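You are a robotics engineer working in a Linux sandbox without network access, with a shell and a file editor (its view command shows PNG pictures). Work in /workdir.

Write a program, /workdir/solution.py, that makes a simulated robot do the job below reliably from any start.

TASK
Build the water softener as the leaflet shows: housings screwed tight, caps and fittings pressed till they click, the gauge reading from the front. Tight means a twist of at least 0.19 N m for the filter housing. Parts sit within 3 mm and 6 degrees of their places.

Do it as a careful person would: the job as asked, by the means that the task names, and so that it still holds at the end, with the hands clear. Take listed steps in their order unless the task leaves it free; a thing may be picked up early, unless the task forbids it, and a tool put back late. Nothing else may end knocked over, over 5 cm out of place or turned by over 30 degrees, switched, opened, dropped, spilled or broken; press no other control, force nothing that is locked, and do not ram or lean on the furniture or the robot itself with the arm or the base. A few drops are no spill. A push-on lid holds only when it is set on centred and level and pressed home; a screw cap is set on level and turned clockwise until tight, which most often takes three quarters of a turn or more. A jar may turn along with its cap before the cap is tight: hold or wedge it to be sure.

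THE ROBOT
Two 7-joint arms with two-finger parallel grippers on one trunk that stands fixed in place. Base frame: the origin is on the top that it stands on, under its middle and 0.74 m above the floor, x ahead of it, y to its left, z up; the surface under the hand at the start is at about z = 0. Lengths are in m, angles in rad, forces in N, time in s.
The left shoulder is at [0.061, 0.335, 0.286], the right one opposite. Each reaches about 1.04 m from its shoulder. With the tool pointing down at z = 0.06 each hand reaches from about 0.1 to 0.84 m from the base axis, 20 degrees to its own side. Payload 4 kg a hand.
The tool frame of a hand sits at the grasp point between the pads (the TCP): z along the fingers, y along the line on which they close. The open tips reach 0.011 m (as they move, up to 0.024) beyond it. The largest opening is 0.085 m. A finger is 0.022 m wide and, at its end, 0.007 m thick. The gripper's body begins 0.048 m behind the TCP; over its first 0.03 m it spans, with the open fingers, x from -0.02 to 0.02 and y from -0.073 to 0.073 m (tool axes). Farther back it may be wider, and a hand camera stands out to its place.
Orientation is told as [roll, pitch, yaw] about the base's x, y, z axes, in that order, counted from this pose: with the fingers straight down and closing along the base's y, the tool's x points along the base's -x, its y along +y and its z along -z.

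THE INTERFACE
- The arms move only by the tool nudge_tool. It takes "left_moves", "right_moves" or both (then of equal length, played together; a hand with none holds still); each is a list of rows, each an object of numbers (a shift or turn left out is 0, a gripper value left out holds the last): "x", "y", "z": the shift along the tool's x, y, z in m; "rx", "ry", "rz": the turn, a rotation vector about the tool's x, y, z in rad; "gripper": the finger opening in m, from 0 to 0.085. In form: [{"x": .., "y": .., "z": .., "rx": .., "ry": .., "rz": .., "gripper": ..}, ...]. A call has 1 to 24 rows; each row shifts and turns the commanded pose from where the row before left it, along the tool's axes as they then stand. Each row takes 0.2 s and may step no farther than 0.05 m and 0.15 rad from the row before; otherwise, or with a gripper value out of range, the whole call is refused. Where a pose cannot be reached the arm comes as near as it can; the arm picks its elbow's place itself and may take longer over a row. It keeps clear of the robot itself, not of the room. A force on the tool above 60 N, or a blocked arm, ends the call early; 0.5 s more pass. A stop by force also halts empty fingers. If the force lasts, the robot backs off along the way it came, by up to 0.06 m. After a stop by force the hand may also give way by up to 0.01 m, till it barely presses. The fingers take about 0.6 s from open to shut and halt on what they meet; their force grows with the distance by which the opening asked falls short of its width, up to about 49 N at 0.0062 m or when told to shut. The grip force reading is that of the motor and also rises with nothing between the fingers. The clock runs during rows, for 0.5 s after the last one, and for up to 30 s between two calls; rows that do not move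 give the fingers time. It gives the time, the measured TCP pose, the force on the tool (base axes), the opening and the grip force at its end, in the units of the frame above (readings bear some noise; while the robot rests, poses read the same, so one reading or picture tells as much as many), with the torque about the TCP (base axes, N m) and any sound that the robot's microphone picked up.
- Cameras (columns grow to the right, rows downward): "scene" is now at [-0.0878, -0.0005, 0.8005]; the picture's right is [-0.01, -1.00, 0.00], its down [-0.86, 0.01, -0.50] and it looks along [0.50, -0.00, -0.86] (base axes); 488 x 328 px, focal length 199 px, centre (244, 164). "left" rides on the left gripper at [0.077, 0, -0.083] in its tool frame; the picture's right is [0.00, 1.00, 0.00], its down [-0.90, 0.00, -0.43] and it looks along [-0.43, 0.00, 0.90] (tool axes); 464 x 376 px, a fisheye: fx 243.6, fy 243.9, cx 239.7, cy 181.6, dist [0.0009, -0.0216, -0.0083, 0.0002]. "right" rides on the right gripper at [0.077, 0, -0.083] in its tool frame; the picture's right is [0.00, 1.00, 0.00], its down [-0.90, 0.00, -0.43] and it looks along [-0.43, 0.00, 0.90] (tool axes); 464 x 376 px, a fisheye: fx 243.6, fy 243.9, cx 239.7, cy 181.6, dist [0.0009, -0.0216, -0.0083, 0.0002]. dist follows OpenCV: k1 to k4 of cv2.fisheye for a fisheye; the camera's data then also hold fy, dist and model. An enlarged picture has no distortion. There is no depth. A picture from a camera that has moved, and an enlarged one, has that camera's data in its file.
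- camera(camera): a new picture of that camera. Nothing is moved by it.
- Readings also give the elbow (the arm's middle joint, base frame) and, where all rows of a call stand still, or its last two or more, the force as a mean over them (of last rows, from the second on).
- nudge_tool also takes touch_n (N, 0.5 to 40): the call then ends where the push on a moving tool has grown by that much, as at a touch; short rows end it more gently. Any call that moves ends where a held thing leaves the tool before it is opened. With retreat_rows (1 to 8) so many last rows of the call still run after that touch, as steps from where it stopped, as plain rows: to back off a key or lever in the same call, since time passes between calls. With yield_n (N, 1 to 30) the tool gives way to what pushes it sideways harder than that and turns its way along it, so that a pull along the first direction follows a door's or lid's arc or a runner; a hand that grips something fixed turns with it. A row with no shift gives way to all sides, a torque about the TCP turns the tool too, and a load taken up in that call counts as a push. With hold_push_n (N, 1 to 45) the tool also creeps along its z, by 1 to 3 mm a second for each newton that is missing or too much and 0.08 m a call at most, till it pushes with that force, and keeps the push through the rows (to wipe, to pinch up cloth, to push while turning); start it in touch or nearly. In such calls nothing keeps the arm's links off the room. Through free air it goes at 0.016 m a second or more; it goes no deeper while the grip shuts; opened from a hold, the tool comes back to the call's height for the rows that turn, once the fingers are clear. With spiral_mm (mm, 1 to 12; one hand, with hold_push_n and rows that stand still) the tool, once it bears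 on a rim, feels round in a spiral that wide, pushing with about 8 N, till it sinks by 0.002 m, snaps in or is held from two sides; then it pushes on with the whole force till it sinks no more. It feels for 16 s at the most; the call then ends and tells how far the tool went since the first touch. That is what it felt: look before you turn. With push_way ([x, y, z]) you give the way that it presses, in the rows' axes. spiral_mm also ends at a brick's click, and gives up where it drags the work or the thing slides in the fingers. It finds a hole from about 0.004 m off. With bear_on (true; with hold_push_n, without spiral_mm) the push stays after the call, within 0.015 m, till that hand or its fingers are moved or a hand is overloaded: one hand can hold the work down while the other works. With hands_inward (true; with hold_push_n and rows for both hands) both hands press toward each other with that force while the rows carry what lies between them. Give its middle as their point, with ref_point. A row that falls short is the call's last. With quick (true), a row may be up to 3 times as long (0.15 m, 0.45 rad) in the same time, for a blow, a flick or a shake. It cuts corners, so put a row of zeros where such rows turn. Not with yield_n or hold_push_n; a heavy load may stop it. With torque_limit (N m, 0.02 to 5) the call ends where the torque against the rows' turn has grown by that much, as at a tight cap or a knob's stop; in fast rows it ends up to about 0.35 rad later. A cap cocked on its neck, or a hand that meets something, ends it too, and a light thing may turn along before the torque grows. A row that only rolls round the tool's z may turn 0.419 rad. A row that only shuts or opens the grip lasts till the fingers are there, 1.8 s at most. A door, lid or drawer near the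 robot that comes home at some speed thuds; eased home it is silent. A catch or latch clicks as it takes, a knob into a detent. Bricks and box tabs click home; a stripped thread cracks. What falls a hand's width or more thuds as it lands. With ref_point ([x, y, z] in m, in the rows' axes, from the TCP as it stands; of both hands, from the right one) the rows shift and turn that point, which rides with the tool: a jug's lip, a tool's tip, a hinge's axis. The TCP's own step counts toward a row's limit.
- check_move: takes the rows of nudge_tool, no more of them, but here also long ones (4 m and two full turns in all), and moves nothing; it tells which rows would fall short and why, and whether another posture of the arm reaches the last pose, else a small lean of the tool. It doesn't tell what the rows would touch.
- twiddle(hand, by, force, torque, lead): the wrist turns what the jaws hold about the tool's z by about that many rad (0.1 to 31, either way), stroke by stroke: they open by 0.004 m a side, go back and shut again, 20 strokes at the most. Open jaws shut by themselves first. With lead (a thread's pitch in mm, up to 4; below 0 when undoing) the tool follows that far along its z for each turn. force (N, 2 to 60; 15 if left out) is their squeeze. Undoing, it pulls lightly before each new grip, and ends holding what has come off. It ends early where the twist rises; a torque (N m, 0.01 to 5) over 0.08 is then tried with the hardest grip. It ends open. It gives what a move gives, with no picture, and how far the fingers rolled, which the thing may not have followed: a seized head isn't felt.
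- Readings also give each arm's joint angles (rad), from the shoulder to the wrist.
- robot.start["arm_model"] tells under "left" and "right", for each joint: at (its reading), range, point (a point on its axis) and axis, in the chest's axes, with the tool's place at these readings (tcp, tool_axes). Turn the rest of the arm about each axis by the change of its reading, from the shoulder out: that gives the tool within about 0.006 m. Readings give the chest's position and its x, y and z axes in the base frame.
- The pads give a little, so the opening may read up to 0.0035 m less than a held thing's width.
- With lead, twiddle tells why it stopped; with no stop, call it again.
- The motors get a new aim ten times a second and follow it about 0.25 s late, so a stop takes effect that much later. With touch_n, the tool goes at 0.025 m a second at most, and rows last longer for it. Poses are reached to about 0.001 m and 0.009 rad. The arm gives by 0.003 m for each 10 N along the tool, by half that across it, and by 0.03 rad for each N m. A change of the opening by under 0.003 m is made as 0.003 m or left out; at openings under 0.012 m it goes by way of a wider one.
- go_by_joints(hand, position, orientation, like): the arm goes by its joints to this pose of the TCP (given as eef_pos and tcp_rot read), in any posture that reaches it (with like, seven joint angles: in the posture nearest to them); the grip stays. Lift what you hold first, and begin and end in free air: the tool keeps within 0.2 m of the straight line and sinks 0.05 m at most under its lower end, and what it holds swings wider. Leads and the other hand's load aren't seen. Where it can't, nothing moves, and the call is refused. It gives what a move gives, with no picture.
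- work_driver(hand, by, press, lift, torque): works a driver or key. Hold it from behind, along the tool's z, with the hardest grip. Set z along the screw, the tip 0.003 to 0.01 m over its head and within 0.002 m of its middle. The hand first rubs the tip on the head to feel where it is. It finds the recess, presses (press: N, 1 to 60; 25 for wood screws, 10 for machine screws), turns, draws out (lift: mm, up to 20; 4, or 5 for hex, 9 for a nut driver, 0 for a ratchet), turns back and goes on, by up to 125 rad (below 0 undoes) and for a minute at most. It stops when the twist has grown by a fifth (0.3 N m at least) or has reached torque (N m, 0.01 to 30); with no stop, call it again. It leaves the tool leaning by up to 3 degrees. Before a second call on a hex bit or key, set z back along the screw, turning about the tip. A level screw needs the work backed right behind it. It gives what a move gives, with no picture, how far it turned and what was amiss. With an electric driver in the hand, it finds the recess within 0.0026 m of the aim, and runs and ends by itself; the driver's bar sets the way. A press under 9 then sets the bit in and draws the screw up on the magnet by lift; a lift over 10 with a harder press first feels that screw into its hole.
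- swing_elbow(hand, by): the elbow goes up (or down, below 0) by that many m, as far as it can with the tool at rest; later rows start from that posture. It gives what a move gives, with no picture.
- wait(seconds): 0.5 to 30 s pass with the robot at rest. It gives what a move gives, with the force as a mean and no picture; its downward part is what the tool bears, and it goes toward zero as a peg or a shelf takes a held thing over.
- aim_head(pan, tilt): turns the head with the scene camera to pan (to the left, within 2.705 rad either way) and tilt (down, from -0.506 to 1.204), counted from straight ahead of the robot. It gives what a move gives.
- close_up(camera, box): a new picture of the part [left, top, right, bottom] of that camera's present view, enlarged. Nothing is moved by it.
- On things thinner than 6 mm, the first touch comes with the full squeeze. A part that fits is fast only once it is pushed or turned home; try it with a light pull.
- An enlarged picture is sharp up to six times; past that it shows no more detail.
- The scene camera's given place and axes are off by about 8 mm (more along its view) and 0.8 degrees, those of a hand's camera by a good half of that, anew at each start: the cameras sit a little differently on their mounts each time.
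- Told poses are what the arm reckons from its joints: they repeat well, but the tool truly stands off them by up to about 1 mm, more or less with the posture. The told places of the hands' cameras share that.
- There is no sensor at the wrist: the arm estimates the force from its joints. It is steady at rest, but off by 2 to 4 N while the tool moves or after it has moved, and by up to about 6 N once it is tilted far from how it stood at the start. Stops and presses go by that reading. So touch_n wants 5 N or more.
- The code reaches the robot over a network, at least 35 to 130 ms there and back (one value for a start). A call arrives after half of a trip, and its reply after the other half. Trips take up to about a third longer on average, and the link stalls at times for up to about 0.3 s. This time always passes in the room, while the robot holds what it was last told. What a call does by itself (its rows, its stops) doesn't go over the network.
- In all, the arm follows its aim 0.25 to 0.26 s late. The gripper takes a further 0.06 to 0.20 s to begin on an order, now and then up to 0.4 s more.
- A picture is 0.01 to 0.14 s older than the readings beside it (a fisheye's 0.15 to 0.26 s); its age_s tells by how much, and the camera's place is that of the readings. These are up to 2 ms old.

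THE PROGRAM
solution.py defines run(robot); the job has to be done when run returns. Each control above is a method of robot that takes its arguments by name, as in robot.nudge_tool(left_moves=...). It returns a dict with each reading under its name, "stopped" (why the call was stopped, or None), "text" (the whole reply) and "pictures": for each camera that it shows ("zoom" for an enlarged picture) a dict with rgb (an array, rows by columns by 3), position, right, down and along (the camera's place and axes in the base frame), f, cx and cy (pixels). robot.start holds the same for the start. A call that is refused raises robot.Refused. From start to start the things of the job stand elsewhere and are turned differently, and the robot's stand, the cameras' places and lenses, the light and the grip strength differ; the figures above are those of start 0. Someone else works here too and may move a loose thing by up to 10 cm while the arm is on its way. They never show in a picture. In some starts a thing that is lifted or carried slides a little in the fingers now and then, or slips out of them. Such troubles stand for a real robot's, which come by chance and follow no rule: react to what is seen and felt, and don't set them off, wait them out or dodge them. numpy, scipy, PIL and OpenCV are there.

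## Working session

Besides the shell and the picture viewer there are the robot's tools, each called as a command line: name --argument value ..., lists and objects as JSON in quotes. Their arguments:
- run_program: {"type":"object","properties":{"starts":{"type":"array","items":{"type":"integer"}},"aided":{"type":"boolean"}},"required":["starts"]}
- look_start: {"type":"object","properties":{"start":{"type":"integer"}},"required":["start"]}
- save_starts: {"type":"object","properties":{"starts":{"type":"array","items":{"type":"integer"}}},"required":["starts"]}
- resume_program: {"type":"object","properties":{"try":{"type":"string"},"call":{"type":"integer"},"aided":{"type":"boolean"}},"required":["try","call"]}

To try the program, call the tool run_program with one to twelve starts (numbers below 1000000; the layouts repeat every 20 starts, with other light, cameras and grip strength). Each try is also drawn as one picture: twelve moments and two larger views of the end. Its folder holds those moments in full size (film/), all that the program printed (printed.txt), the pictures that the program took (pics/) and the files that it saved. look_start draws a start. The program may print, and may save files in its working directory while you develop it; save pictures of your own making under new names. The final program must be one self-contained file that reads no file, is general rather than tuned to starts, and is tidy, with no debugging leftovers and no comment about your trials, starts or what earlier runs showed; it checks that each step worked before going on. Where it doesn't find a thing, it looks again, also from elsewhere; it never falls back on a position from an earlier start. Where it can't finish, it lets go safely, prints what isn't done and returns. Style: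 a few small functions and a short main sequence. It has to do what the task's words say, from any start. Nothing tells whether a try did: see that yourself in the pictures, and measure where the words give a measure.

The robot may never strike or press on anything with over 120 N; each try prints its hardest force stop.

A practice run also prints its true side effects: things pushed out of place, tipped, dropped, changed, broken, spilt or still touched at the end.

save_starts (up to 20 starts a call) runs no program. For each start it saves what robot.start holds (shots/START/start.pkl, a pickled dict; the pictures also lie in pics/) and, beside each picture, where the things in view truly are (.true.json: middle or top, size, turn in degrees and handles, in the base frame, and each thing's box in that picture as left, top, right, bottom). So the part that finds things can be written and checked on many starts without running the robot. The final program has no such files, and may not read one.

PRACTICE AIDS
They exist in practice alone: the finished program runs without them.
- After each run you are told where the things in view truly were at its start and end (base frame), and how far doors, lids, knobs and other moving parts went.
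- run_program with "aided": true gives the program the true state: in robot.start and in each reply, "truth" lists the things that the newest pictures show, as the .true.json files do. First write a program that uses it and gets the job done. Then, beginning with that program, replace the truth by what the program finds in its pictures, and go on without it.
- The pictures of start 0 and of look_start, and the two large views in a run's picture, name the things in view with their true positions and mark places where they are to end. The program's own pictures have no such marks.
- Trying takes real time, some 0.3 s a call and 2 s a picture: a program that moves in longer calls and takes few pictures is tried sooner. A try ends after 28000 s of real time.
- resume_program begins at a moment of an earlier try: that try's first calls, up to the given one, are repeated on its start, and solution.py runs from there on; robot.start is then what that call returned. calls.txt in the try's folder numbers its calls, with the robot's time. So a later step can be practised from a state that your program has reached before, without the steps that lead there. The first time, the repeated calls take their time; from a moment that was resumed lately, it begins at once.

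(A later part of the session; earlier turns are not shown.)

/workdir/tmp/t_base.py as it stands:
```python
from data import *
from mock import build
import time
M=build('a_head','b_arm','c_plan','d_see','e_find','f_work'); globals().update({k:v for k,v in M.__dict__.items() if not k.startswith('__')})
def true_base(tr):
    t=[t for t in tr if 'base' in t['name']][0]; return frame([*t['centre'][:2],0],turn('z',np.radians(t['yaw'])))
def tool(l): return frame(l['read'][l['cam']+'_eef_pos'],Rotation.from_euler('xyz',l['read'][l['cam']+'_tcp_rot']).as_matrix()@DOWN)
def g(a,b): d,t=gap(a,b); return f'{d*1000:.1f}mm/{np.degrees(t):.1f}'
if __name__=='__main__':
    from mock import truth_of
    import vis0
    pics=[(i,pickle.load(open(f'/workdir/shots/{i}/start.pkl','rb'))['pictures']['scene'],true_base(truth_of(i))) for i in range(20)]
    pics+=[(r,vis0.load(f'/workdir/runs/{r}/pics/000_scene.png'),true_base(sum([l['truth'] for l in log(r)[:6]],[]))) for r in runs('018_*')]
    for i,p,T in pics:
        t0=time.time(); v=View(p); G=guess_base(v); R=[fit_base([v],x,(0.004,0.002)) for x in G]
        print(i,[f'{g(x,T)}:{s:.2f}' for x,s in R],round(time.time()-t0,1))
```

```bash
cd /workdir && cat src/e_find.py; cat src/x_drop.py src/z_dev.py; cat tmp/res.sh tmp/ctx.sh tmp/tr.sh
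```

```text
# ---------------------------------------------------------------- finding things

def span(kind):
    """The width of an enlarged picture of a thing."""
    return 0.04 + np.hypot(kind.height, 2 * kind.radius)


def scene_tiles(robot):
    """The middle of the scene camera's view in six enlarged pictures."""
    boxes = [[left, top, left + 122, top + 122] for left in (76, 183, 290) for top in (55, 160)]
    return [robot.close_up(camera="scene", box=box)["pictures"]["zoom"] for box in boxes]


def spot_base(robot, arms):
    """The base's rough pose by the scene camera, which looks again with the hands raised and the head turned."""
    pose, clear = find_base(View(robot.start["pictures"]["scene"]))
    for pan in (0, 0.5, -0.5):
        if clear > 0.62:
            break
        for arm in arms:
            arm.slide(frame((-0.04, 0.1 * arm.shoulder[1], 0.03)) @ arm.aim)
        robot.aim_head(pan=pan, tilt=1.0)
        pose, clear = max((pose, clear), find_base(View(robot.camera(camera="scene")["pictures"]["scene"])), key=lambda fit: fit[1])
    if clear < 0.45:
        raise Trouble("the base is not to be seen")
    return pose


def tour(arms, arm, table, height):
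    """Wide views of the base from two places in two headings, with the tool's poses."""
    poses = frame(raised(table.base, height)[:3, 3], turn("z", HEADINGS) @ DOWN)[:, None] @ frame([(0, -0.055, 0), (0, 0.055, 0)])
    cost, joints = rate(arm, table, poses.reshape(-1, 4, 4), arm.width, 0)
    cost = np.minimum(cost, 100).reshape(-1, 2).sum(1)
    way = abs(joints[::2] - arm.joints).max(1)[:, None] + abs(joints[::2, None] - joints[::2]).max(2)
    total = cost[:, None] + cost + way + 8 * np.maximum(np.cos(HEADINGS[:, None] - HEADINGS), -0.8)
    first, second = np.unravel_index(total.argmin(), total.shape)
    poses = [*poses[first], *poses[second]]
    for i in range(4):
        go(arms, arm, table, *poses[i:])
        yield arm.look(), arm.pose


def calibrate_arm(arms, arm, table):
    """Finds how the hand's camera sits on the tool; gives the base's pose as this arm sees it."""
    for _ in range(3):
        shots = list(tour(arms, arm, table, 0.18))
        rough, clear = max((find_base(view) for view, _ in shots[::-3]), key=lambda fit: fit[1])
        if clear > 0.4:
            mount, base, sights, miss = calibrate([(view.picture, tool) for view, tool in shots], rough)
            table.base = base
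            if sights >= 16 and miss < 0.6:
                arm.mount = mount
                return base
    raise Trouble("the hand's camera does not show the base clearly")


def outlook(arms, table, point, slant=0, unlike=None, side=(0, 0, 0)):
    """Brings a hand's camera to where it sees a point: with at least this slant, not from the given place, and
    as far as it can from the given side."""
    options = []
    for rank, arm in enumerate(arms):
        shifts = frame([(x, y, -0.26) for x in (0, 0.1) for y in (-0.2, -0.1, 0, 0.1, 0.2)])
        poses = np.vstack([arm.aim[None], *(frame(point * (1, 1, 0), turn("z", HEADINGS[::2]) @ DOWN)[:, None] @ shifts)])
        cost, joints = rate(arm, table, poses, arm.width, 0)
        cost += 1 + rank + abs(joints - arm.joints).max(1)
        cost[0] = 0
        eyes = carry(poses, [CAMERA])[:, 0]
        x, y, z = np.einsum("nij,ni->jn", poses[:, :3, :3], point - eyes)
        cost[(x < -0.6 * z) | (x > 0.15 * z) | (abs(y) > 0.62 * z) | (z > 0.45)] = np.inf
        hidden = table.distance(np.linspace(point, eyes, 30)[3:]).min(0) < 0.012
        cost += 8 * hidden + 8 * (np.hypot(x, y) < slant * z) - 15 * ((eyes - point) @ side) / z
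        if unlike is not None:
            cost[np.linalg.norm(eyes - unlike, axis=1) < 0.1] = np.inf
        options.append((cost.min(), cost.argmin(), arm, poses[cost.argmin()]))
    cost, index, arm, pose = min(options, key=lambda option: option[0])
    if np.isinf(cost):
        raise OutOfReach("no camera gets near enough")
    if index:
        go(arms, arm, table, pose)
    return arm


def confirm(arms, table, hint, seen_from):
    """Looks closely, from another place, at what seemed to be a thing; tells whether it is one.
    At first only the nipples are taken to lie. Whatever has toppled since is also looked at from both its ends."""
    kind = hint.kind
    mark, width = carry(hint.pose, [(0, 0, kind.mark)])[0], span(kind) + 0.03 + 1.5 * abs(kind.height / 2 - kind.mark)
    hint.pose = examine([outlook(arms, table, mark, 0.3 * (kind is HOUSING), seen_from).look(mark, width)], hint, 0.02)
    if hint.pose is None or not table.admits(hint):
        return False
    if hint.pitch == 0 or not table.spots:
        return hint.pitch == 0 or kind in (INLET, OUTLET)
    axis = hint.pose[:3, 2 if hint.pitch == LYING else 0]
    views = [outlook(arms, table, hint.middle, 0.4, side=side).look(hint.middle, span(kind)) for side in (-axis, axis)]
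    hint.pose = examine(views, hint, 0.008, 1.15, keep=0)
    return hint.pose is not None and table.admits(hint)


def follow_hints(arms, table, views, kinds, near, blanks):
    """Tries what some wide views show of the missing things, the likeliest first, but no blank more than twice."""
    for kind in [kind for kind in kinds if kind in table.missing()]:
        looks = [kind.looks[0], kind.looks[-1]][:1 + (kind is GAUGE and bool(table.spots))]       # its dial may be hidden
        hints = [(clear - 0.6 * max(cdist([hint.place], table.places()).min() - 0.1, 0), hint, view.eye)
                 for view, look in product(views, looks) for hint, clear in detect(view, kind, table, look)]
        hints.sort(key=lambda entry: 0.5 * np.linalg.norm(entry[1].place - near) * bool(table.spots) - entry[0])
        for worth, hint, eye in hints[:8]:
            place = hint.place
            tried = sum(other is kind and np.linalg.norm(blank - place) < 0.03 for other, blank in blanks)
            if worth > 0.7 * kind.sure and tried < 2 and kind in table.missing() and table.admits(hint):
                blanks.append((kind, place))
                with suppress(OutOfReach):
                    if confirm(arms, table, hint, eye):
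                        table.things.append(hint)


def overviews(arms, table, near):
    """Wide views from ever more places, beginning near one."""
    eye, grid = None, np.mgrid[0:0.9:0.17, -0.68:0.7:0.17, 0:1].reshape(3, -1).T
    grid = grid[cdist(grid, table.places()).min(1) < 0.2]
    for count, point in enumerate([near, near, *grid[np.argsort(np.linalg.norm(grid - near, axis=1))]]):
        if count == 2:
            scene = View(arms[0].robot.camera(camera="scene")["pictures"]["scene"])
            shift = table.base[:3, 3] - fit_base(scene, table.base, (0.016, 0.008, 0.004, 0.002))[0][:3, 3]
            yield [View(tile, frame(shift)) for tile in scene_tiles(arms[0].robot)]
        with suppress(OutOfReach):
            view = outlook(arms, table, point + (0, 0, 0.02), 0.3, eye).look()
            eye = view.eye
            yield [view]


def search(arms, table, kinds, near):
    """Looks for the missing things of these kinds until all are found or no view is left."""
    places, blanks = overviews(arms, table, near), []
    while set(kinds) & set(table.missing()) and (views := next(places, None)):
        follow_hints(arms, table, views, kinds, near, blanks)


def survey(robot, arms, table):
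    """Finds the base, calibrates the hands' cameras on it and finds the parts."""
    table.base = rough = spot_base(robot, arms)
    tiles = scene_tiles(robot)
    table.glimpses = [hint.place for tile, kind in product(tiles, (RING, HOUSING))
                      for hint, clear in detect(View(tile), kind, table, kind.looks[0]) if clear > 0.65 and hint.pitch == 0]
    for arm in arms:
        withdraw(arm, table)
    arms.sort(key=lambda arm: np.linalg.norm(arm.aim[:2, 3] - rough[:2, 3]))
    first, second = (calibrate_arm(arms, arm, table) for arm in tuple(arms))
    if gap(first, second)[0] < 0.004:
        table.base = frame((first[:3, 3] + second[:3, 3]) / 2, Rotation.from_matrix([first[:3, :3], second[:3, :3]]).mean().as_matrix())
    kinds = RING, INLET, HOUSING, CAP, RESIN, OUTLET, CARBON, SEDIMENT, GAUGE, KNOB     # the plainest to see come first
    follow_hints(arms, table, [View(tile, frame(table.base[:3, 3] - rough[:3, 3])) for tile in tiles], kinds, rough[:3, 3], [])
    table.glimpses = []
    search(arms, table, kinds, table.places().mean(0))
    table.spots = [(thing.place, thing.kind.radius) for thing in table.things if thing.pitch == 0]


def check_base(arms, arm, table):
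    """Corrects the base's pose from where the hand is; if that shows too little, the hand goes round to find it."""
    view = arm.look()
    pose, marks = refine_base([view], table.marks(), table.base, fit_base(view, table.base, (0.004, 0.002, 0.001))[0])
    if marks < 1 + (abs(carry(pose, BASE_CORNERS) - carry(table.base, BASE_CORNERS)).max() > 0.0016):
        views = [view for view, _ in tour(arms, arm, table, 0.28)]
        poses = (frame(around(np.zeros(3), 0.12, 0.008))[:, None] @ table.base @ spin(np.arange(-6, 7) * 0.08)).reshape(-1, 4, 4)
        start = poses[match(views[::2], BASE_EDGE, poses, 0.008).argmax()]
        rough, _ = climb(views, table.marks() + BASE_BOSSES + BASE_EDGE, start, [EAST, NORTH, (0, 0, 0, 0, 0, 9)], (0.004, 0.002, 0.001))
        pose, marks = refine_base(views, table.marks(), rough, rough)
        if marks < 3:
            raise Trouble("the base is not to be seen")
    table.move_base(pose)
def let_fall(arms,table,plan,rng):
    arm=plan.arm; thing=arm.held[0]
    goal=raised(plan.goal@np.linalg.inv(arm.held[1]),thing.kind.entry+0.03); start=arm.aim
    f=rng.uniform(0.1,0.95); p=start[:3,3]*(1-f)+goal[:3,3]*f
    for axes in (start[:3,:3],goal[:3,:3]):
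        mid=frame(p,axes)
        if arm.solve(mid[None])[1][0]>0: break
    while mid[2,3]<0.3 and table.clearance(*arm.body(arm.solve(mid[None])[0],0.07,arm.load()),thing).min()<0.02: mid=raised(mid,0.01)
    travel(arm,table,mid)
    d=(goal[:3,3]-start[:3,3])*(1,1,0); d=d/np.linalg.norm(d)*0.018
    rows=arm.rows(frame(d)@arm.aim,0.007); rows[0]['gripper']=min(arm.width+0.008,0.085)
    at=Thing(thing.kind,arm.pose@arm.held[1]).middle; held,arm.held=arm.held,None
    arm.nudge(rows+[{}]*4); arm.aim=arm.pose; arm.held=held
    note('DROP',thing.kind.name,at); return at
ODDS={RING:.15,SEDIMENT:.45,RESIN:.4,CARBON:.4,CAP:.4,HOUSING:.35,INLET:.25,OUTLET:.25,KNOB:.5,GAUGE:.5}; DUE=[]; _place=place
def place(arms,table,plan):
    if DUE:
        rng=DUE.pop(); let_fall(arms,table,plan,rng); plan.arm.look(); t=[t for t in TRUTH if t['name']==plan.arm.held[0].kind.name and t['tilt']>3]
        note('FELL',[(x['centre'],x['tilt']) for x in t]); raise Trouble('let fall')
    _place(arms,table,plan)
def _run(robot):
    arms,table=[Arm(robot,'left'),Arm(robot,'right')],Table()
    survey(robot,arms,table); rng=np.random.default_rng(int(table.base[0,3]*1e5)); failed=[]
    for kind,seat in STEPS:
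        if seat[:2] in failed: continue
        DUE[:]=[rng]*int(rng.random()<ODDS[kind]); dropped=bool(DUE); n=robot.n
        try:
            thing=fit_part(arms,table,kind,seat)
            if kind is GAUGE: true_up_gauge(arms,table,thing)
            if dropped: note('RESULT ok',kind.name,robot.n-n)
        except Trouble as e:
            note('RESULT FAIL',kind.name,robot.n-n,dropped); print(e); failed.append(seat[:2])
            with suppress(Trouble): recover(arms,table)


# ---- development logger
import pickle, time, sys
LOG=[]; TRACE=open('trace.txt','w'); TRUTH=[]
def note(*a):
    print(*a,file=TRACE); TRACE.flush()
def things_of(r):
    t=r.get('truth'); return [] if t is None else t if isinstance(t,list) else t['things']
np.set_printoptions(precision=4,suppress=True,linewidth=200)
class Spy:
    def __init__(s,robot): s.r=robot; s.start=robot.start; s.Refused=robot.Refused; s.n=0; s.last=robot.start
    def __getattr__(s,name):
        def call(**kw):
            side=kw.get('hand') or ('left' if 'left_moves' in kw else 'right' if 'right_moves' in kw else None)
            f=sys._getframe(1); who=[]
            while f and f.f_code.co_name!='run' and len(who)<4:
                if f.f_code.co_name not in('nudge','<genexpr>','<listcomp>','wrapped','fit_part'): who.append(f.f_code.co_name)
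                f=f.f_back
            args={k:(len(v) if 'moves' in k else np.round(v,3).tolist() if not isinstance(v,str) else v) for k,v in kw.items() if k not in('hand','push_way')}
            head='<'.join(who)
            try: r=getattr(s.r,name)(**kw)
            except s.r.Refused as e: note('  REFUSED',head,side,args,e); raise
            s.n+=1
            if 'time' in r: s.last=r
            if name in('camera','close_up'):
                TRUTH[:]=things_of(r); pic=r['pictures'][kw['camera'] if name=='camera' else 'zoom']
                LOG.append(dict(n=s.n,who=head,cam=kw['camera'],box=kw.get('box'),pic={k:v for k,v in pic.items() if k!='rgb'},mounts={a.side:a.mount for a in ARMS},truth=things_of(r),
                                read={k:v for k,v in s.last.items() if k not in('pictures','text','truth','arm_model')}))
                note(s.n,'  picture',len(LOG)-1,head,kw['camera'],kw.get('box',''))
            elif side:
                if name=='go_by_joints': args={'off':np.round(abs(np.array(kw['like'])-r[side+'_joint angles']).max(),2).tolist()}
                extra={k:str(v)[:110] for k,v in r.items() if not k.startswith(('left_','right_','left joints','right joints','chest','head','time','truth','pictures','text','stopped','stops so far'))}
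                note(s.n,r['time'],side[0].upper(),head,{k:v for k,v in args.items() if 'moves' not in k} or '',r[side+'_eef_pos'],r[side+'_tcp_rot'],'F',r[side+'_ft_force'],'w',r[side+'_gripper_width'],r[side+'_grip_force'],
                     ('STOP '+r['stopped'].replace('the force on the tool changed by as much as was asked','touch').split(';')[0]) if r['stopped'] else '',extra or '')
            elif r.get('heard'): note(s.n,name,'heard',r['heard'])
            return r
        return call
def versus(kind,pose):
    m=Thing(kind,pose).middle; ts=[t for t in TRUTH if t['name']==kind.name]; tilt=np.degrees(np.arccos(np.clip(pose[2,2],-1,1)))
    out=f'{m} tilt {tilt:.0f}'
    if ts:
        t=min(ts,key=lambda t:np.linalg.norm(m-t['centre'])); e=(m-t['centre'])*1000
        out+=f" | err {e[0]:.1f} {e[1]:.1f} {e[2]:.1f} true tilt {t['tilt']}"+(f" yaw err {(np.degrees(np.arctan2(pose[1,0],pose[0,0]))-t['yaw']+180)%360-180:.1f}" if kind is GAUGE else '')
    return out
def base_versus(p):
    t=[t for l in LOG for t in l['truth'] if 'base' in t['name']]
    return f"{p[:2,3]} {np.degrees(np.arctan2(p[1,0],p[0,0])):.1f}"+(f" | true {t[-1]['centre'][:2]} {t[-1]['yaw']}" if t else '')
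LAST={}; ARMS=[]
_init=Arm.__init__
Arm.__init__=lambda s,*a:(ARMS.append(s),_init(s,*a))[1]
def watch(name,tell):
    f=globals()[name]
    def wrapped(*a,**k):
        r=f(*a,**k); LAST[name]=r; tell(r,*a,**k); return r
    globals()[name]=wrapped
def state(): 
    if LOG: LOG[-1].setdefault('mounts',{a.side:a.mount for a in LAST.get('arms',[])})
watch('settle',lambda *a:None); watch('locate',lambda *a:None); watch('read_dial',lambda r,v,p:sys._getframe(2).f_code.co_name!='settle' and note('    dial',f'{r[1]:.2f}',versus(GAUGE,r[0])))
watch('examine',lambda r,v,t,reach,*a,**k:(LOG[-1].setdefault('examine',(t.kind.name,t.pose,[x.pose for x in v],reach)),note('    examine',t.kind.name,len(v),f"{LAST['settle'][1]:.2f}",'NONE' if r is None else '',versus(t.kind,LAST['locate'][0] if r is None else r))))
_aim=aim_load
def aim_load(arm,plan):
    h=arm.held[1]; r=_aim(arm,plan); k=arm.held[0].kind; LOG[-1]['hold']=(k.name,h,arm.pose,arm.pose@arm.mount@arm.camera)
    note('    hold',k.name,f'sunk {gap(h,arm.held[1])[0]*1000:.0f}',versus(k,arm.pose@arm.held[1])); return r
watch('refine_base',lambda r,v,m,b,rough:note('    refine',len(v),'marks',r[1],f'off {gap(r[0],b)[0]*1000:.1f} mm {np.degrees(gap(r[0],b)[1]):.1f}',base_versus(r[0])))
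watch('calibrate',lambda r,*a:note('    calibrate',r[2],f'{r[3]:.2f}',base_versus(r[1])))
watch('find_base',lambda r,*a:note('    find_base',f'{r[1]:.2f}',base_versus(r[0])))
watch('fit_base',lambda r,v,p,steps:len(steps)==3 and LOG[-1].setdefault('base',(p,v.pose)))
def lean(p): return round(float(np.arccos(np.clip(-p[2,2],-1,1))),2)
def planned(r,arms,tb,th,seat,shunned=(),moves=3):
    if moves<3: return
    LOG[-1]['plan']=dict(base=tb.base,spots=list(tb.spots),things=[(t.kind.name,t.pose,t.seated) for t in tb.things],thing=tb.things.index(th),seat=seat,shunned=list(shunned),arms=[(a.side,a.joints,a.aim,a.width) for a in arms])
    note('== plan',th.kind.name,*((r.arm.side,'final' if r.final else 'aside',f'cost {r.cost:.1f} width {r.width} lean',lean(th.pose@r.grasp),lean(r.goal@r.grasp),r.goal[:3,3]) if r else ('NONE',)),f'cpu {time.process_time():.0f}')
watch('next_move',planned)
watch('touch_top',lambda r,*a:note('    proud',round(r[1]*1000,1)))
watch('shows_seated',lambda r,a,t,tr:note('    seated',r,f"{LAST['settle'][1]:.2f}",versus(t.kind,LAST['settle'][0])))
_print=print
def print(*a,**k):
    if 'file' in k or not str(a[0]).split(':')[0] in [x.name for x,_ in STEPS]: _print(*a,**k)
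    if 'file' not in k: _print('PRINT',*a,file=TRACE)
_run=run
def run(robot):
    t0=time.time()
    try: _run(Spy(robot))
    finally:
        pickle.dump(LOG,open('log.pkl','wb')); note('real',time.time()-t0,'cpu',time.process_time())
#!/bin/sh
# res.sh run : results and troubles per start
for d in /workdir/runs/$1_*; do echo "${d##*/}: $(grep -E '^(PRINT|RESULT|real)' $d/trace.txt | sed -e 's/^PRINT //' -e 's/sealing //;s/ cartridge//;s/cartridge //;s/filter //;s/ nipple//;s/blending //;s/pressure //' -e 's/it is no longer where it was/gone/;s/it needs another grasp/regrasp/;s/the fingers did not close on it/noclose/;s/the hand did not get round it/blocked/;s/it slipped out of the fingers/SLIP/;s/The water softener is built./BUILT/;s/^RESULT \(.*\)/[\1]/;s/\.[0-9]*//g' | uniq -c | sed 's/^ *1 //;s/^ *//' | tr '\n' ';')"; done
#!/bin/sh
# ctx.sh run pattern before after
grep -v picture /workdir/runs/$1/trace.txt | grep -n -E -m ${5:-9} -B $3 -A $4 "$2" | sed -e 's/stopped in row [0-9]* ([a-z]* hand): //' -e "s/{'touch_n': 8} //" -e "s/{'off': [0-9.]*} //" -e 's/, /,/g' -e 's/  */ /g' | cut -c1-210
#!/bin/sh
# tr.sh run first last : the trace of plans first..last, shortened
awk -v a=$2 -v b=${3:-$2} '/== plan/{n++} n>=a&&n<=b' /workdir/runs/$1/trace.txt | grep -v -E "${4:-picture|grip<approach|go<approach|slide<approach}" | sed -e 's/stopped in row [0-9]* ([a-z]* hand): //' -e "s/{'touch_n': 8} //" -e "s/{'off': [0-9.]*} //" -e 's/, /,/g' -e 's/  */ /g' | cut -c1-200
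```

```bash
cd /workdir && cat src/d_see.py
```

```text
# ---------------------------------------------------------------- seeing

class View:
    """A picture and the camera that took it."""

    def __init__(self, picture, correction=np.eye(4)):
        self.picture, self.shades = picture, {}
        self.pose = correction @ frame(picture["position"], np.column_stack([picture[axis] for axis in ("right", "down", "along")]))
        self.logs = np.log(cv2.GaussianBlur(picture["rgb"].astype(np.float32), (0, 0), 0.7) + 10)

    @property
    def eye(self):
        return self.pose[:3, 3]

    def project(self, points):
        camera, local = self.picture, (points - self.eye) @ self.pose[:3, :3]
        flat = local[..., :2] / np.maximum(local[..., 2:], 1e-3)
        if camera.get("model") == "fisheye":
            off = np.linalg.norm(flat, axis=-1, keepdims=True) + 1e-9
            angle = np.arctan(off)
            flat = flat / off * angle * np.polyval([*camera["dist"][::-1], 1], angle ** 2)
        return flat * (camera["f"], camera.get("fy", camera["f"])) + (camera["cx"] - 0.5, camera["cy"] - 0.5)

    def shade(self, colour):
        """How much each pixel is of a colour: about 1 on it and 0 on grey. Without a colour: all three channels."""
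        if colour is None:
            return self.logs / 0.3
        if colour not in self.shades:
            hue = (self.logs[..., 0] - self.logs[..., 1]) + 1j * (self.logs[..., 1] - self.logs[..., 2])
            if isinstance(colour, complex):
                shade = np.maximum((hue / colour).real - 1.2 * abs((hue / colour).imag), 0)
            else:
                shade = (self.logs.mean(2) - 4.5) / colour - 2 * abs(hue)
            self.shades[colour] = shade.astype(np.float32)[..., None]
        return self.shades[colour]

    def sample(self, colour, pixels):
        """The shade at these pixels; not a number outside the picture."""
        shade, at = self.shade(colour), np.moveaxis(pixels[..., ::-1], -1, 0)
        return np.stack([map_coordinates(shade[..., i], at, order=1, cval=np.nan) for i in range(shade.shape[2])], -1)

    def drop(self, colour, pixels, way):
        """How clearly a colour ends at these pixels, going this way."""
        shades = self.sample(colour, pixels + np.multiply.outer((-1.2, -0.5, 0.5, 1.2), way))
        drop = shades[0] + shades[1] - shades[2] - shades[3]
        return np.tanh(0.7 * np.linalg.norm(drop, axis=-1) if colour is None else drop[..., 0])

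    def contrast(self, colour, lines, band):
        """For each piece of some closed lines: how clearly the colour ends there, and its length in the picture."""
        pixels = self.project(lines)
        step = np.roll(pixels, -1, 1) - np.roll(pixels, 1, 1)
        length = np.linalg.norm(step, axis=-1) + 1e-9
        normal = step[..., ::-1] * (1, -1) / length[..., None]
        normal *= np.sign(np.sum(normal * (pixels - pixels.mean(1, keepdims=True)) * length[..., None], (1, 2)))[:, None, None]
        normal *= np.maximum(band * self.picture["f"] / np.linalg.norm(lines[:, :1] - self.eye, axis=-1), 1.5)[..., None]
        clear = self.drop(colour, pixels, normal)
        if colour is None and band < 0.002:     # in clutter the picture changes as much along the line as across it
            clear -= self.drop(colour, pixels, 0.5 * normal[..., ::-1] * (1, -1))
        return np.nan_to_num(clear), length


def outline(drum, eyes):
    """The closed line round what is seen of a drum from each of these points."""
    x, y, z = (eyes - (drum.x, drum.y, 0)).T[..., None]
    facing, half = np.arctan2(y, x), np.arccos(np.minimum(drum.radius / np.hypot(x, y), 1))
    arc, flank = np.linspace(-1, 1, 21), np.linspace(1, 0, 8)[1:-1]
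    upper = np.where((z > drum.top) & (not drum.wall), facing + np.pi + arc * (np.pi - half), facing - arc * half)
    lower = np.where((z < drum.bottom) & (not drum.wall), facing + np.pi - arc * (np.pi - half), facing + arc * half)
    angles = np.hstack([upper, facing - half + 0 * flank, lower, facing + half + 0 * flank])
    up = np.r_[1 + 0 * arc, flank, 0 * arc, flank[::-1]]
    radius, height = drum.radius - drum.wall * up, drum.bottom + (drum.top - drum.bottom) * up
    return np.stack([drum.x + radius * np.cos(angles), drum.y + radius * np.sin(angles), height + 0 * angles], -1)


def showing(drum, eyes):
    """How much a drum's outline counts from each of these points."""
    slope = (eyes[:, 2:] - drum.top) / np.linalg.norm(eyes, axis=1, keepdims=True)
    return drum.weight * (np.clip(3 * drum.face * slope + (1 if drum.top > drum.bottom else -0.3), 0, 1) if drum.face else 1)


def polygon(corners, pieces):
    return np.linspace(corners, np.roll(corners, -1, 0), pieces, endpoint=False, axis=1).reshape(-1, 3)


BOSS = Drum(BASE_TOP, 0.046, 0.0245)
BASE_EDGE = [(WHITE, polygon(BASE_CORNERS, 12))]
BASE_BOSSES = [(GREY, BOSS._replace(x=x, y=y)) for x, y in POSTS]
BASE_MARKS = BASE_BOSSES + Table().marks()
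TICK = polygon([(0.0085, -0.0005, 0), (0.0118, -0.0005, 0), (0.0118, 0.0005, 0), (0.0085, 0.0005, 0)], 2)
DIAL = ([(NEEDLE, polygon([(-0.0008, -0.0016, 0.022), (0.0009, -0.0027, 0.022), (-0.0082, -0.007, 0.022)], 5))] * 2
        + [(BLACK, carry(frame((0, -0.0015, 0.022), turn("z", angle)), TICK)) for angle in np.radians(np.arange(-30, 211, 30))])


def match(views, looks, poses, band):
    """How well the pictures show something of these looks at each pose, from about 0 to 1."""
    total = 0
    for view in views:
        eyes, pieces = np.einsum("nij,ni->nj", poses[:, :3, :3], view.eye - poses[:, :3, 3]), []
        for colour, shape in looks:
            lines, weight = (outline(shape, eyes), showing(shape, eyes)) if isinstance(shape, Drum) else (shape, 1)
            clear, length = view.contrast(colour, carry(poses, lines), band)
            pieces.append((clear, length * weight))
        clear, length = np.concatenate(pieces, 2)
        total = total + np.sum(clear * length, 1) / (length.sum(1) + 8)
    return total / len(views)


def climb(views, looks, pose, moves, steps, pivot=(0, 0, 0)):
    """Betters a pose by ever smaller moves, each a shift and a turn about the pivot; gives it with its match."""
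    moves = np.array(list(product((0, -1, 1), repeat=len(moves)))) @ np.array(moves, float)
    for step in steps:
        for _ in range(8):
            centre, rotations = carry(pose, [pivot])[0], Rotation.from_rotvec(step * moves[:, 3:]).as_matrix()
            trials = frame(centre + step * moves[:, :3] - rotations @ centre, rotations) @ pose
            scores = match(views, looks, trials, max(1.5 * step, 0.0006))
            pose = trials[scores.argmax()]
            if scores.argmax() == 0:
                break
    return pose, scores.max()


def peaks(scores, points, count, apart):
    """The indices of the best scores whose points lie apart."""
    scores, found = scores.copy(), []
    while len(found) < count and len(scores) and scores.max() > 0:
        found.append(scores.argmax())
        scores[np.linalg.norm(points - points[found[-1]], axis=1) < apart] = 0
    return found


def places_in(view, spacing, height):
    """A grid of the table's places that a view shows at this height."""
    grid = np.mgrid[-0.15:1:spacing, -0.85:0.85:spacing, 0:1].reshape(3, -1).T
    return grid[np.isfinite(view.sample(WHITE, view.project(grid + (0, 0, height))))[:, 0]]


def fit_base(view, pose, steps):
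    return climb([view], BASE_MARKS + BASE_EDGE, pose, [EAST, NORTH, (0, 0, 0, 0, 0, 9)], steps)


def find_base(view):
    """The likeliest pose of the base in a wide picture, and its match."""
    places = places_in(view, 0.007, BASE_TOP)
    bosses = places[peaks(match([view], [(GREY, BOSS)], frame(places), 0.006), places, 120, 0.015)]
    poses = (frame(bosses[:, None], turn("z", np.arange(72) * np.pi / 36)) @ frame((0, -POSTS[1][1], 0))).reshape(-1, 4, 4)
    scores = match([view], BASE_EDGE, poses, 0.008) + match([view], BASE_BOSSES, poses, 0.006)
    fits = [fit_base(view, pose, (0.004, 0.002)) for pose in poses[peaks(scores, poses[:, :3, 3], 4, 0.04)]]
    return max(fits, key=lambda fit: fit[1], default=(None, 0))


def sight_marks(view, base, marks, least):
    """Those of the base's marks that a view shows this clearly, each as its place on the base and in the room."""
    for colour, drum in marks:
        pose, clear = climb([view], [(colour, drum)], base, [EAST, NORTH], 0.002 / 2 ** np.arange(5))
        mark = np.array([(drum.x, drum.y, drum.top)])
        if clear > least:
            yield colour, mark, carry(pose, mark)


def refine_base(views, marks, base, rough):
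    """The base's pose by its marks, which are sought round a rough pose, and how many of them agree with it."""
    sights = [(mark, place, view.eye[2] ** 2 / np.sum((place - view.eye) ** 2))
              for view in views for _, mark, place in sight_marks(view, rough, marks, 0.55)]

    def moved(x):
        return base @ frame((*x[:2], 0), turn("z", x[2]))

    def misses(x):
        return np.ravel([weight * (carry(moved(x), mark) - place)[0, :2] / 0.0005 for mark, place, weight in sights])

    x = least_squares(lambda x: np.r_[misses(x), x / (0.002, 0.002, 0.02)], np.zeros(3), loss="soft_l1", x_scale=0.001).x
    return moved(x), np.sum(np.hypot(*misses(x).reshape(-1, 2).T) < 2)


def calibrate(shots, base):
    """The camera's true place on the tool and the base's pose, from wide pictures of the base with their tool poses."""
    sights = []
    for picture, tool in shots:
        view = View(picture)
        rough, _ = fit_base(view, base, (0.008, 0.004, 0.002, 0.001))
        sights += [(view, view.pose, tool, mark, view.project(place), 1 if colour == BRASS else 0.5)
                   for colour, mark, place in sight_marks(view, rough, BASE_MARKS, 0.45)]

    def unpack(x):
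        return frame(x[:3], Rotation.from_rotvec(x[3:6]).as_matrix()), base @ frame((*x[6:8], 0), turn("z", x[8]))

    def misses(x):
        mount, pose = unpack(x)
        for view, told, tool, mark, pixel, weight in sights:
            view.pose = tool @ mount @ np.linalg.inv(tool) @ told
            yield weight * (view.project(carry(pose, mark)) - pixel)[0]
        yield x[:6] / np.repeat((0.02, 0.04), 3)

    result = least_squares(lambda x: np.concatenate(list(misses(x))), np.zeros(9), loss="soft_l1", f_scale=0.3, x_scale=0.001)
    return *unpack(result.x), len(sights), np.percentile(abs(result.fun), 75)


def around(place, reach, spacing):
    """A grid of level places round one."""
    side = np.arange(-(reach // spacing), reach // spacing + 1) * spacing
    return place + np.array([(x, y, 0) for x in side for y in side])


def flipped(pose, height):
    """A pose turned end for end about the point at this height on its axis."""
    return pose @ frame((0, 0, 2 * height), turn("x", np.pi))


def read_dial(views, pose):
    """The gauge's pose by the marks on its dial, and their match, raised as they are finer than an outline."""
    poses = frame(around(np.zeros(3), 0.0031, 0.001))[:, None] @ pose @ spin(np.arange(72) * np.pi / 36)
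    poses, moves = poses.reshape(-1, 4, 4), [EAST, NORTH, (0, 0, 0, *(90 * pose[:3, 2]))]
    likeliest = peaks(match(views, DIAL, poses, 0.001) + 1, poses[:, :3, 0], 4, 0.3)
    pose, clear = max((climb(views, DIAL, poses[i], moves, (0.0004, 0.0002, 0.0001)) for i in likeliest), key=lambda fit: fit[1])
    return pose, 1.4 * clear


def settle(views, kind, pose, steps):
    """Betters the pose of a thing that rests on the table, at the height that it has."""
    pitch, pixel = Thing(kind, pose).pitch, np.linalg.norm(views[-1].eye - pose[:3, 3]) / views[-1].picture["f"]
    turning = [(0, 0, 0, 0, 0, 2 / kind.height)] * int(pitch == LYING)
    fit = climb(views, kind.looks, pose, [EAST, NORTH] + turning, steps, (0, 0, kind.mark))
    return read_dial(views, fit[0]) if kind is GAUGE and pitch == 0 and pixel < 0.0005 else fit


def locate(views, thing, reach, keep=0.03):
    """The likeliest pose of a thing near its supposed one, standing, lying or upside down, and its match.
    It keeps the way that it is supposed to rest unless another matches better by so much."""
    kind, spacing = thing.kind, min(thing.kind.radius / 3, 0.004)
    place = np.r_[carry(thing.pose, [(0, 0, kind.mark)])[0, :2], thing.place[2]]
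    starts = [frame(around(np.zeros(3), reach, spacing)) @ thing.pose]
    starts += [resting(kind, around(place, reach, spacing), [0], pitch) for pitch in (0, np.pi)[:1 + (kind is GAUGE)] if pitch != thing.pitch]
    starts += [resting(kind, around(place, reach + kind.radius, 1.5 * spacing), headings, LYING) @ frame((0, 0, kind.height / 2 - kind.mark))
               for headings in HEADINGS[::2].reshape(2, 6).T]
    starts = [poses[match(views, kind.looks, poses, 1.3 * spacing).argmax()] for poses in starts]
    starts += [flipped(pose, kind.mark) for pose in starts if Thing(kind, pose).pitch == LYING and not kind.hole]
    fits = [settle(views, kind, pose, (0.002, 0.001, 0.0005)) for pose in starts]
    return fits[np.argmax([score + keep * (i == 0) for i, (_, score) in enumerate(fits)])]


def right_way_round(views, kind, pose):
    """The pose of a thing with like ends, flipped if its hole says so on the ends that face the cameras."""
    hole, poses, votes = Drum(0, 0, kind.hole, face=-1), [pose, flipped(pose, kind.height / 2)], [0, 0]
    for view, i in product(views, (0, 1)):
        if kind.hole and showing(hole, carry(np.linalg.inv(poses[i]), [view.eye])) > 0.4:
            votes[i] += climb([view], [(None, hole)], poses[i], [EAST, NORTH], (0.0005, 0.00025))[1] - 0.38
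    return poses[np.argmax(votes)]


def examine(views, thing, reach, trust=1, keep=0.03, doubt=0.01):
    """The exact pose of a thing in enlarged pictures, or None. A thing that is expected there is taken on more trust.
    Several pictures also tell on what it stands, if they show it beyond doubt."""
    kind, (pose, _) = thing.kind, locate(views, thing, reach, keep)
    found = Thing(kind, pose)
    ray, height = np.mean([view.eye for view in views], 0) - found.middle, found.place[2]
    floors = [height] + [floor for floor in FLOORS if len(views) > 1 and 0.001 < abs(floor - height) < 0.01]
    fits = [settle(views, kind, frame(ray / ray[2] * (floor - height)) @ pose, 0.001 / 2 ** np.arange(4)) for floor in floors]
    pose, _ = fits[np.argmax([score + doubt * (i == 0) for i, (_, score) in enumerate(fits)])]
    clear = settle(views[-1:], kind, pose, (0.0005,))[1]
    return right_way_round(views, kind, pose) if clear * (trust if found.pitch == thing.pitch else 1) > kind.sure else None


def detect(view, kind, table, look):
    """The things of a kind that a wide picture may show by one of its looks, and the table doesn't list, with their matches."""
    (colour, drum), spacing = look, min(kind.radius / 2, 0.005)
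    places = places_in(view, spacing, drum.top)
    places = places[(cdist(places, table.places()).min(1) < 0.55) & (np.linalg.norm(places - view.eye, axis=1) < 1.6 * view.eye[2])]
    places[:, 2] = np.where(table.off_base(places) < 0, BASE_TOP, FLOORS[1])
    if colour is not None:
        toward = (view.eye - places) * (1, 1, 0)
        fronts = places + (0, 0, (drum.top + drum.bottom) / 2) + 0.7 * drum.radius * toward / np.linalg.norm(toward, axis=1)[:, None]
        shown = cv2.dilate(view.shade(colour), np.ones((9, 9)) if drum.wall else None)
        places = places[map_coordinates(shown, view.project(fronts).T[::-1], order=0) > 0.4]
    places = places[table.distance(places + (0, 0, 0.004)) > 0.002]
    scores = np.concatenate([match([view], [look], frame(some), 1.2 * spacing) for some in np.array_split(places, 8)])
    fits = [locate([view], Thing(kind, frame(places[i])), spacing) for i in peaks(scores - 0.15, places, 8, 1.7 * kind.radius)]
    return [(Thing(kind, pose), clear) for pose, clear in fits]
```

```bash
cd /workdir && tmp/res.sh 026 | tr ';' '\n' | cut -c1-120 | paste -sd';' | fold -w 4000
```

```text
026_start14: sediment: let fall;[ok sediment 105];resin: let fall;[ok resin 107];cap: let fall;11 cap: no hand gets at it;[FAIL cap 49 True];the cap could not be fitted;12 housing: there is no free way for the hand;[FAIL housing 14 True];the housing could not be fitted;outlet: let fall;11 outlet: no hand gets at it;[FAIL outlet 70 True];the outlet could not be fitted;real 2204 cpu 305;;026_start16: ring: let fall;[ok ring 68];resin: let fall;[ok resin 68];12 carbon: the arm was stopped on its way;[FAIL carbon 26 False];the carbon could not be fitted;7 inlet: the base is not to be seen;2 inlet: regrasp;inlet: the base is not to be seen;inlet: the arm was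 stopped on its way;inlet: regrasp;[FAIL inlet 326 False];the inlet could not be fitted;outlet: the base is not to be seen;outlet: the arm was stopped on its way;10 outlet: the base is not to be seen;[FAIL outlet 397 False];the outlet could not be fitted;knob: let fall;3 knob: the base is not to be seen;2 knob: the arm was stopped on its way;knob: there is no free way for the hand;[ok knob 226];gauge: let fall;[ok gauge 93];real 4960 cpu 272;;026_start17: resin: SLIP;cap: let fall;cap: blocked;[ok cap 77];cap: let fall;11 cap: no hand gets at it;[FAIL cap 54 True];the cap could not be fitted;12 cap: no hand gets at it;[FAIL cap 11 False];the cap could not be fitted;inlet: gone;inlet: it is not to be seen;outlet: blocked;outlet: let fall;[ok outlet 128];knob: let fall;[ok knob 73];real 2136 cpu 232;;026_start19: ring: let fall;[ok ring 78];carbon: let fall;[ok carbon 73];cap: let fall;2 cap: blocked;[ok cap 335];cap: let fall;[ok cap 68];housing: let fall;11 housing: no hand gets at it;[FAIL housing 46 True];the housing could not be fitted;12 housing: no hand gets at it;[FAIL housing 11 False];the housing could not be fitted;12 housing: no hand gets at it;[FAIL housing 11 True];the housing could not be fitted;inlet: there is no free way for the hand;6 inlet: regrasp;inlet: there is no free way for the hand;knob: let fall;knob: it is not to be seen;[ok knob 548];real 3369 cpu 258;
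```

```bash
cd /workdir && tmp/ctx.sh 026_start14 "no hand gets at it" 8 0 1; echo ....; tmp/ctx.sh 026_start14 "no free way" 6 3 1; echo ....;  grep -n -A14 "DROP outlet" runs/026_start14/trace.txt | grep -v picture | cut -c1-180; grep -n -B6 -m1 "PRINT outlet nipple: no hand" runs/026_start14/trace.txt | cut -c1-180
```

```text
376-479 886.5 L swing<travel<go<outlook [0.5583,-0.0578,0.2594] [0.004,-0.002,2.616] F [0.2,-0.8,0.6] w 0.0435 0.2 
377-482 889.5 L swing<travel<go<outlook [0.4526,-0.18,0.2593] [0.0,-0.002,2.614] F [0.6,-1.4,0.3] w 0.0435 0.1 
378- examine cartridge cap 1 0.72 [ 0.4165 -0.0427 0.011 ] tilt 180 | err 0.5 0.3 4.0 true tilt 180
379-485 895.3 L swing<travel<go<outlook [0.1935,-0.0288,0.26] [-0.002,0.002,1.049] F [0.6,-1.2,0.7] w 0.0435 0.1 
380-488 900.1 L swing<travel<go<outlook [0.5535,-0.0064,0.2603] [-0.003,0.002,2.618] F [-0.5,-1.2,1.3] w 0.0435 0.1 
381- examine cartridge cap 2 0.78 [ 0.4171 -0.0422 0.011 ] tilt 180 | err 1.1 0.8 4.0 true tilt 180
382-== plan cartridge cap NONE cpu 273
383-== plan cartridge cap NONE cpu 273
384:PRINT cartridge cap: no hand gets at it
....
427-== plan cartridge cap NONE cpu 283
428-PRINT cartridge cap: no hand gets at it
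429-RESULT FAIL cartridge cap 49 True
430-PRINT the cartridge cap could not be fitted
431-505 925.7 L slide<rise<recover<_run [0.5533,-0.0064,0.2599] [-0.005,0.002,2.616] F [-0.3,-1.1,0.9] w 0.0853 0.0 
432-== plan filter housing right final cost 4.0 width 0.058 lean 0.0 0.0 [ 0.3433 -0.0912 0.035 ] cpu 284
433:PRINT filter housing: there is no free way for the hand
434-506 927.1 R grip<recover<_run [0.2674,-0.4059,0.3] [0.0,0.005,-1.049] F [2.6,-0.1,-1.4] w 0.0673 0.1 
435-507 928.0 R slide<rise<recover<_run [0.2674,-0.4059,0.3] [0.0,0.005,-1.049] F [2.6,-0.1,-1.4] w 0.0673 0.0 
436-== plan filter housing right final cost 1.5 width 0.058 lean 0.0 0.0 [ 0.3433 -0.0912 0.035 ] cpu 284
....
725:DROP outlet nipple [ 0.4025 -0.1012  0.1979]
727-FELL [([0.312, -0.027, 0.009], 90)]
728-PRINT outlet nipple: let fall
729-649 1222.1 R grip<recover<_run  [0.4125, -0.1152, 0.2153] [0.002, 0.002, -0.002] F [1.0, 1.2, -1.0] w 0.0375 0.1  
730-650 1223.3 R slide<rise<recover<_run  [0.4123, -0.1155, 0.2755] [0.002, 0.002, -0.002] F [1.1, 1.1, -1.9] w 0.0372 0.0  
732-    seated False 0.00 [ 0.5017 -0.2389  0.0555] tilt 0 | err 189.7 -211.9 46.5 true tilt 90
733-653 1226.7 R swing<travel<go<outlook {'off': 0.02} [0.3124, 0.0851, 0.2593] [0.0, 0.0, -0.002] F [1.9, -0.2, -1.3] w 0.0375 0.0  
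735-656 1230.1 R swing<travel<go<outlook {'off': 0.03} [0.221, 0.1697, 0.2596] [-0.002, 0.0, -0.001] F [1.6, 2.2, -1.9] w 0.0372 0.1  
737-    examine outlet nipple 1 0.41  [ 0.3093 -0.0249  0.0125] tilt 90 | err -2.7 2.1 3.5 true tilt 90
738-659 1237.6 R swing<travel<go<outlook {'off': 0.01} [0.496, -0.148, 0.2602] [0.0, -0.002, -2.618] F [2.1, 1.1, -2.0] w 0.0375 0.0  
739-661   picture 140 look<confirm<follow_hints<search right [84, 153, 162, 231]
740-662 1242.3 R swing<travel<go<outlook {'off': 0.06} [0.1098, 0.0748, 0.2604] [0.005, 0.0, -1.571] F [3.1, 1.9, -2.0] w 0.0375 0.1  
741-664   picture 141 look<confirm<follow_hints<search right [320, 151, 398, 229]
742-    examine outlet nipple 2 0.37  [ 0.315  -0.027   0.0125] tilt 90 | err 3.0 -0.0 3.5 true tilt 90
743-== plan outlet nipple NONE cpu 296
744-== plan outlet nipple NONE cpu 296
745:PRINT outlet nipple: no hand gets at it
```

```bash
cd /workdir && tmp/ctx.sh 026_start16 "stopped on its way" 12 5 1; cat tmp/dbg2.py
```

```text
252-340 612.6 R slide<travel<insert<place [0.409,-0.1756,0.1787] [-0.007,-0.005,2.977] F [-0.3,-1.4,0.7] w 0.0348 28.2 
253- refine 1 marks 2 off 0.7 mm 0.2 [ 0.3877 -0.1914] -55.3 | true [0.387,-0.191] -55.0
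254- hold resin cartridge sunk 0 [ 0.4098 -0.1759 0.1525] tilt 0 | err -1.2 0.1 0.5 true tilt 0
255-345 616.2 R slide<insert<place<place [0.4102,-0.1749,0.1786] [-0.007,-0.005,2.969] F [-0.6,-1.3,-0.4] w 0.0348 27.7 
256-346 621.7 R slide<lower<insert<place [0.409,-0.1746,0.121] [0.002,-0.009,2.969] F [-1.2,-1.1,-0.1] w 0.0348 27.7 
257-347 623.1 R slide<lower<insert<place [0.409,-0.1744,0.1179] [0.002,-0.005,2.969] F [0.0,-2.1,1.4] w 0.0348 27.5 STOP touch 
258-348 624.2 R grip<release<place<place [0.4101,-0.1744,0.118] [0.002,-0.005,2.969] F [0.9,-1.7,0.1] w 0.0488 0.1 
259-349 625.4 R slide<rise<place<place [0.4091,-0.1749,0.1713] [-0.002,0.0,2.969] F [-0.6,-2.7,0.5] w 0.0488 0.1 
260- seated True 0.76 [ 0.4102 -0.1764 0.0915] tilt 0 | err 0.2 -1.4 -0.5 true tilt 0
261-RESULT ok resin cartridge 68
262-== plan carbon cartridge right final cost 7.1 width 0.035 lean 0.0 0.0 [ 0.4619 -0.2494 0.055 ] cpu 204
263-352 628.7 L swing<travel<make_room<go [0.3107,0.3637,0.4657] [-0.044,0.121,1.937] F [-3.4,-2.6,2.8] w 0.0853 0.1 STOP stopped (left hand): the arm was blocked (hand on something outside) 
264:PRINT carbon cartridge: the arm was stopped on its way
265-353 629.9 R grip<recover<_run [0.409,-0.1749,0.171] [0.0,-0.002,2.967] F [-0.5,-3.1,0.9] w 0.0607 0.0 
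266-354 631.4 R slide<rise<recover<_run [0.4095,-0.1747,0.2315] [-0.002,-0.002,2.967] F [0.2,-2.4,0.3] w 0.0607 0.0 
267-== plan carbon cartridge right final cost 7.1 width 0.035 lean 0.0 0.0 [ 0.4619 -0.2494 0.055 ] cpu 204
268-355 633.0 L swing<travel<make_room<go [0.3061,0.3683,0.4691] [-0.058,0.194,1.892] F [-0.6,-3.1,0.4] w 0.0853 0.0 STOP stopped (left hand): the arm was blocked (hand on something outside) 
269-PRINT carbon cartridge: the arm was stopped on its way
from t_base import *
import types
KINDS={k.name:k for k,_ in STEPS}
r=types.SimpleNamespace(start=pickle.load(open('/workdir/shots/2/start.pkl','rb'))); arms=[Arm(r,'right'),Arm(r,'left')]
tb=Table(); tb.base=frame((0.433,-0.192,0),turn('z',np.radians(-175)))
tb.spots=[np.array([*p,0.004]) for p in [(0.177,-0.014),(0.269,0.078),(0.124,0.039),(0.216,0.131),(0.071,0.092),(0.163,0.184),(0.221,0.03),(0.685,-0.311),(0.168,0.083),(0.754,-0.373),(0.115,0.136),(0.773,-0.266)]]
tb.things=[Thing(k,tb.base@frame(s),True) for k,s in STEPS[:12]]+[Thing(GAUGE,frame((0.684,-0.445,0.004))),Thing(KNOB,frame((0.7465,-0.467,0.004)))]
th=Thing(INLET,resting(INLET,(0.687,-0.311,0.004),[0.0],LYING)[0]); tb.things.append(th)
for h in HEADINGS[::2]:
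    th.pose=resting(INLET,(0.687,-0.311,0.004),[h],LYING)[0]; w,P=grasps(th)[0]
    c,_=rate(arms[0],tb,P,opening(w),HOVER,th); lean=np.arccos(np.clip(-P[:,2,2],-1,1))
    ps=[plan_move(arms,tb,th,resting(INLET,s,HEADINGS[::2],0),0.03) for s in free_spots(tb,th)]
    print(round(h,2),np.isfinite(c).sum(),len(c),[round(float(p.cost)) if p else None for p in ps])
th.pose=resting(INLET,(0.687,-0.311,0.004),[0],LYING)[0]; t0=time.time(); p=next_move(arms,tb,th,STEPS[12][1]); print(p.cost,p.width,p.goal,time.time()-t0)
```

```bash
cd /workdir && grep -E "^[0-9]+ [0-9.]+ L " runs/026_start16/trace.txt | awk '$1>=250 && $1<=400' | cut -c1-200 | head -20; ls runs/026_start16 runs/026_start16/film; cat runs/026_start16/printed.txt | head -30
```

```text
352 628.7 L swing<travel<make_room<go {'off': 0.23} [0.3107, 0.3637, 0.4657] [-0.044, 0.121, 1.937] F [-3.4, -2.6, 2.8] w 0.0853 0.1 STOP stopped (left hand): the arm was blocked (hand on something ou
355 633.0 L swing<travel<make_room<go {'off': 0.22} [0.3061, 0.3683, 0.4691] [-0.058, 0.194, 1.892] F [-0.6, -3.1, 0.4] w 0.0853 0.0 STOP stopped (left hand): the arm was blocked (hand on something ou
358 636.5 L swing<travel<make_room<go {'off': 0.2} [0.2982, 0.3766, 0.471] [-0.065, 0.183, 1.88] F [-0.2, -2.0, 2.0] w 0.0853 0.0 STOP stopped (left hand): the arm was blocked (hand on something outsi
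361 640.1 L swing<travel<make_room<go {'off': 0.18} [0.2946, 0.3813, 0.4734] [-0.075, 0.168, 1.885] F [-1.5, -3.4, 3.0] w 0.0853 0.1 STOP stopped (left hand): the arm was blocked (hand on something ou
363 642.6 L swing<travel<make_room<go {'off': 0.18} [0.2907, 0.3843, 0.4748] [-0.07, 0.167, 1.908] F [-0.8, -1.7, 1.4] w 0.0853 0.0 STOP stopped (left hand): the arm was blocked (hand on something out
365 645.1 L swing<travel<make_room<go {'off': 0.18} [0.2883, 0.3869, 0.4757] [-0.068, 0.159, 1.92] F [-1.0, -1.4, 1.0] w 0.0853 0.0 STOP stopped (left hand): the arm was blocked 
367 647.6 L swing<travel<make_room<go {'off': 0.16} [0.2837, 0.3911, 0.4764] [-0.065, 0.147, 1.927] F [-1.2, -0.2, 2.0] w 0.0853 0.0 STOP stopped (left hand): the arm was blocked (hand on something ou
369 650.0 L swing<travel<make_room<go {'off': 0.11} [0.2708, 0.4035, 0.4704] [-0.042, 0.11, 1.951] F [0.3, 1.7, 1.8] w 0.0853 0.1 STOP stopped (left hand): the arm was blocked (hand on something outsi
371 652.5 L swing<travel<make_room<go {'off': 0.13} [0.2665, 0.4071, 0.4713] [-0.021, 0.096, 1.951] F [-0.1, -2.5, 2.2] w 0.0853 0.1 STOP stopped (left hand): the arm was blocked 
373 655.2 L swing<travel<make_room<go {'off': 0.09} [0.2438, 0.4274, 0.4685] [0.04, 0.019, 1.988] F [-3.2, -3.4, 5.2] w 0.0853 0.0 STOP stopped (left hand): the arm was blocked (hand on something outs
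375 657.6 L swing<travel<make_room<go {'off': 0.1} [0.235, 0.436, 0.4683] [0.056, -0.016, 1.997] F [-1.0, -4.0, 1.8] w 0.0853 0.0 STOP stopped (left hand): the arm was blocked (hand on something outsi
377 660.1 L swing<travel<make_room<go {'off': 0.1} [0.2335, 0.437, 0.4691] [0.059, -0.014, 2.016] F [-1.4, -4.8, 3.2] w 0.0853 0.1 STOP stopped (left hand): the arm was blocked (hand on something outs
runs/026_start16:
calls.txt
film
film.png
log.pkl
pics
printed.txt
solution.py
trace.txt

runs/026_start16/film:
00_0s.png
01_70s.png
02_140s.png
03_285s.png
04_451s.png
05_622s.png
06_993s.png
07_1301s.png
08_1605s.png
09_1982s.png
10_2313s.png
11_2731s.png
the carbon cartridge could not be fitted
the inlet nipple could not be fitted
the outlet nipple could not be fitted
```

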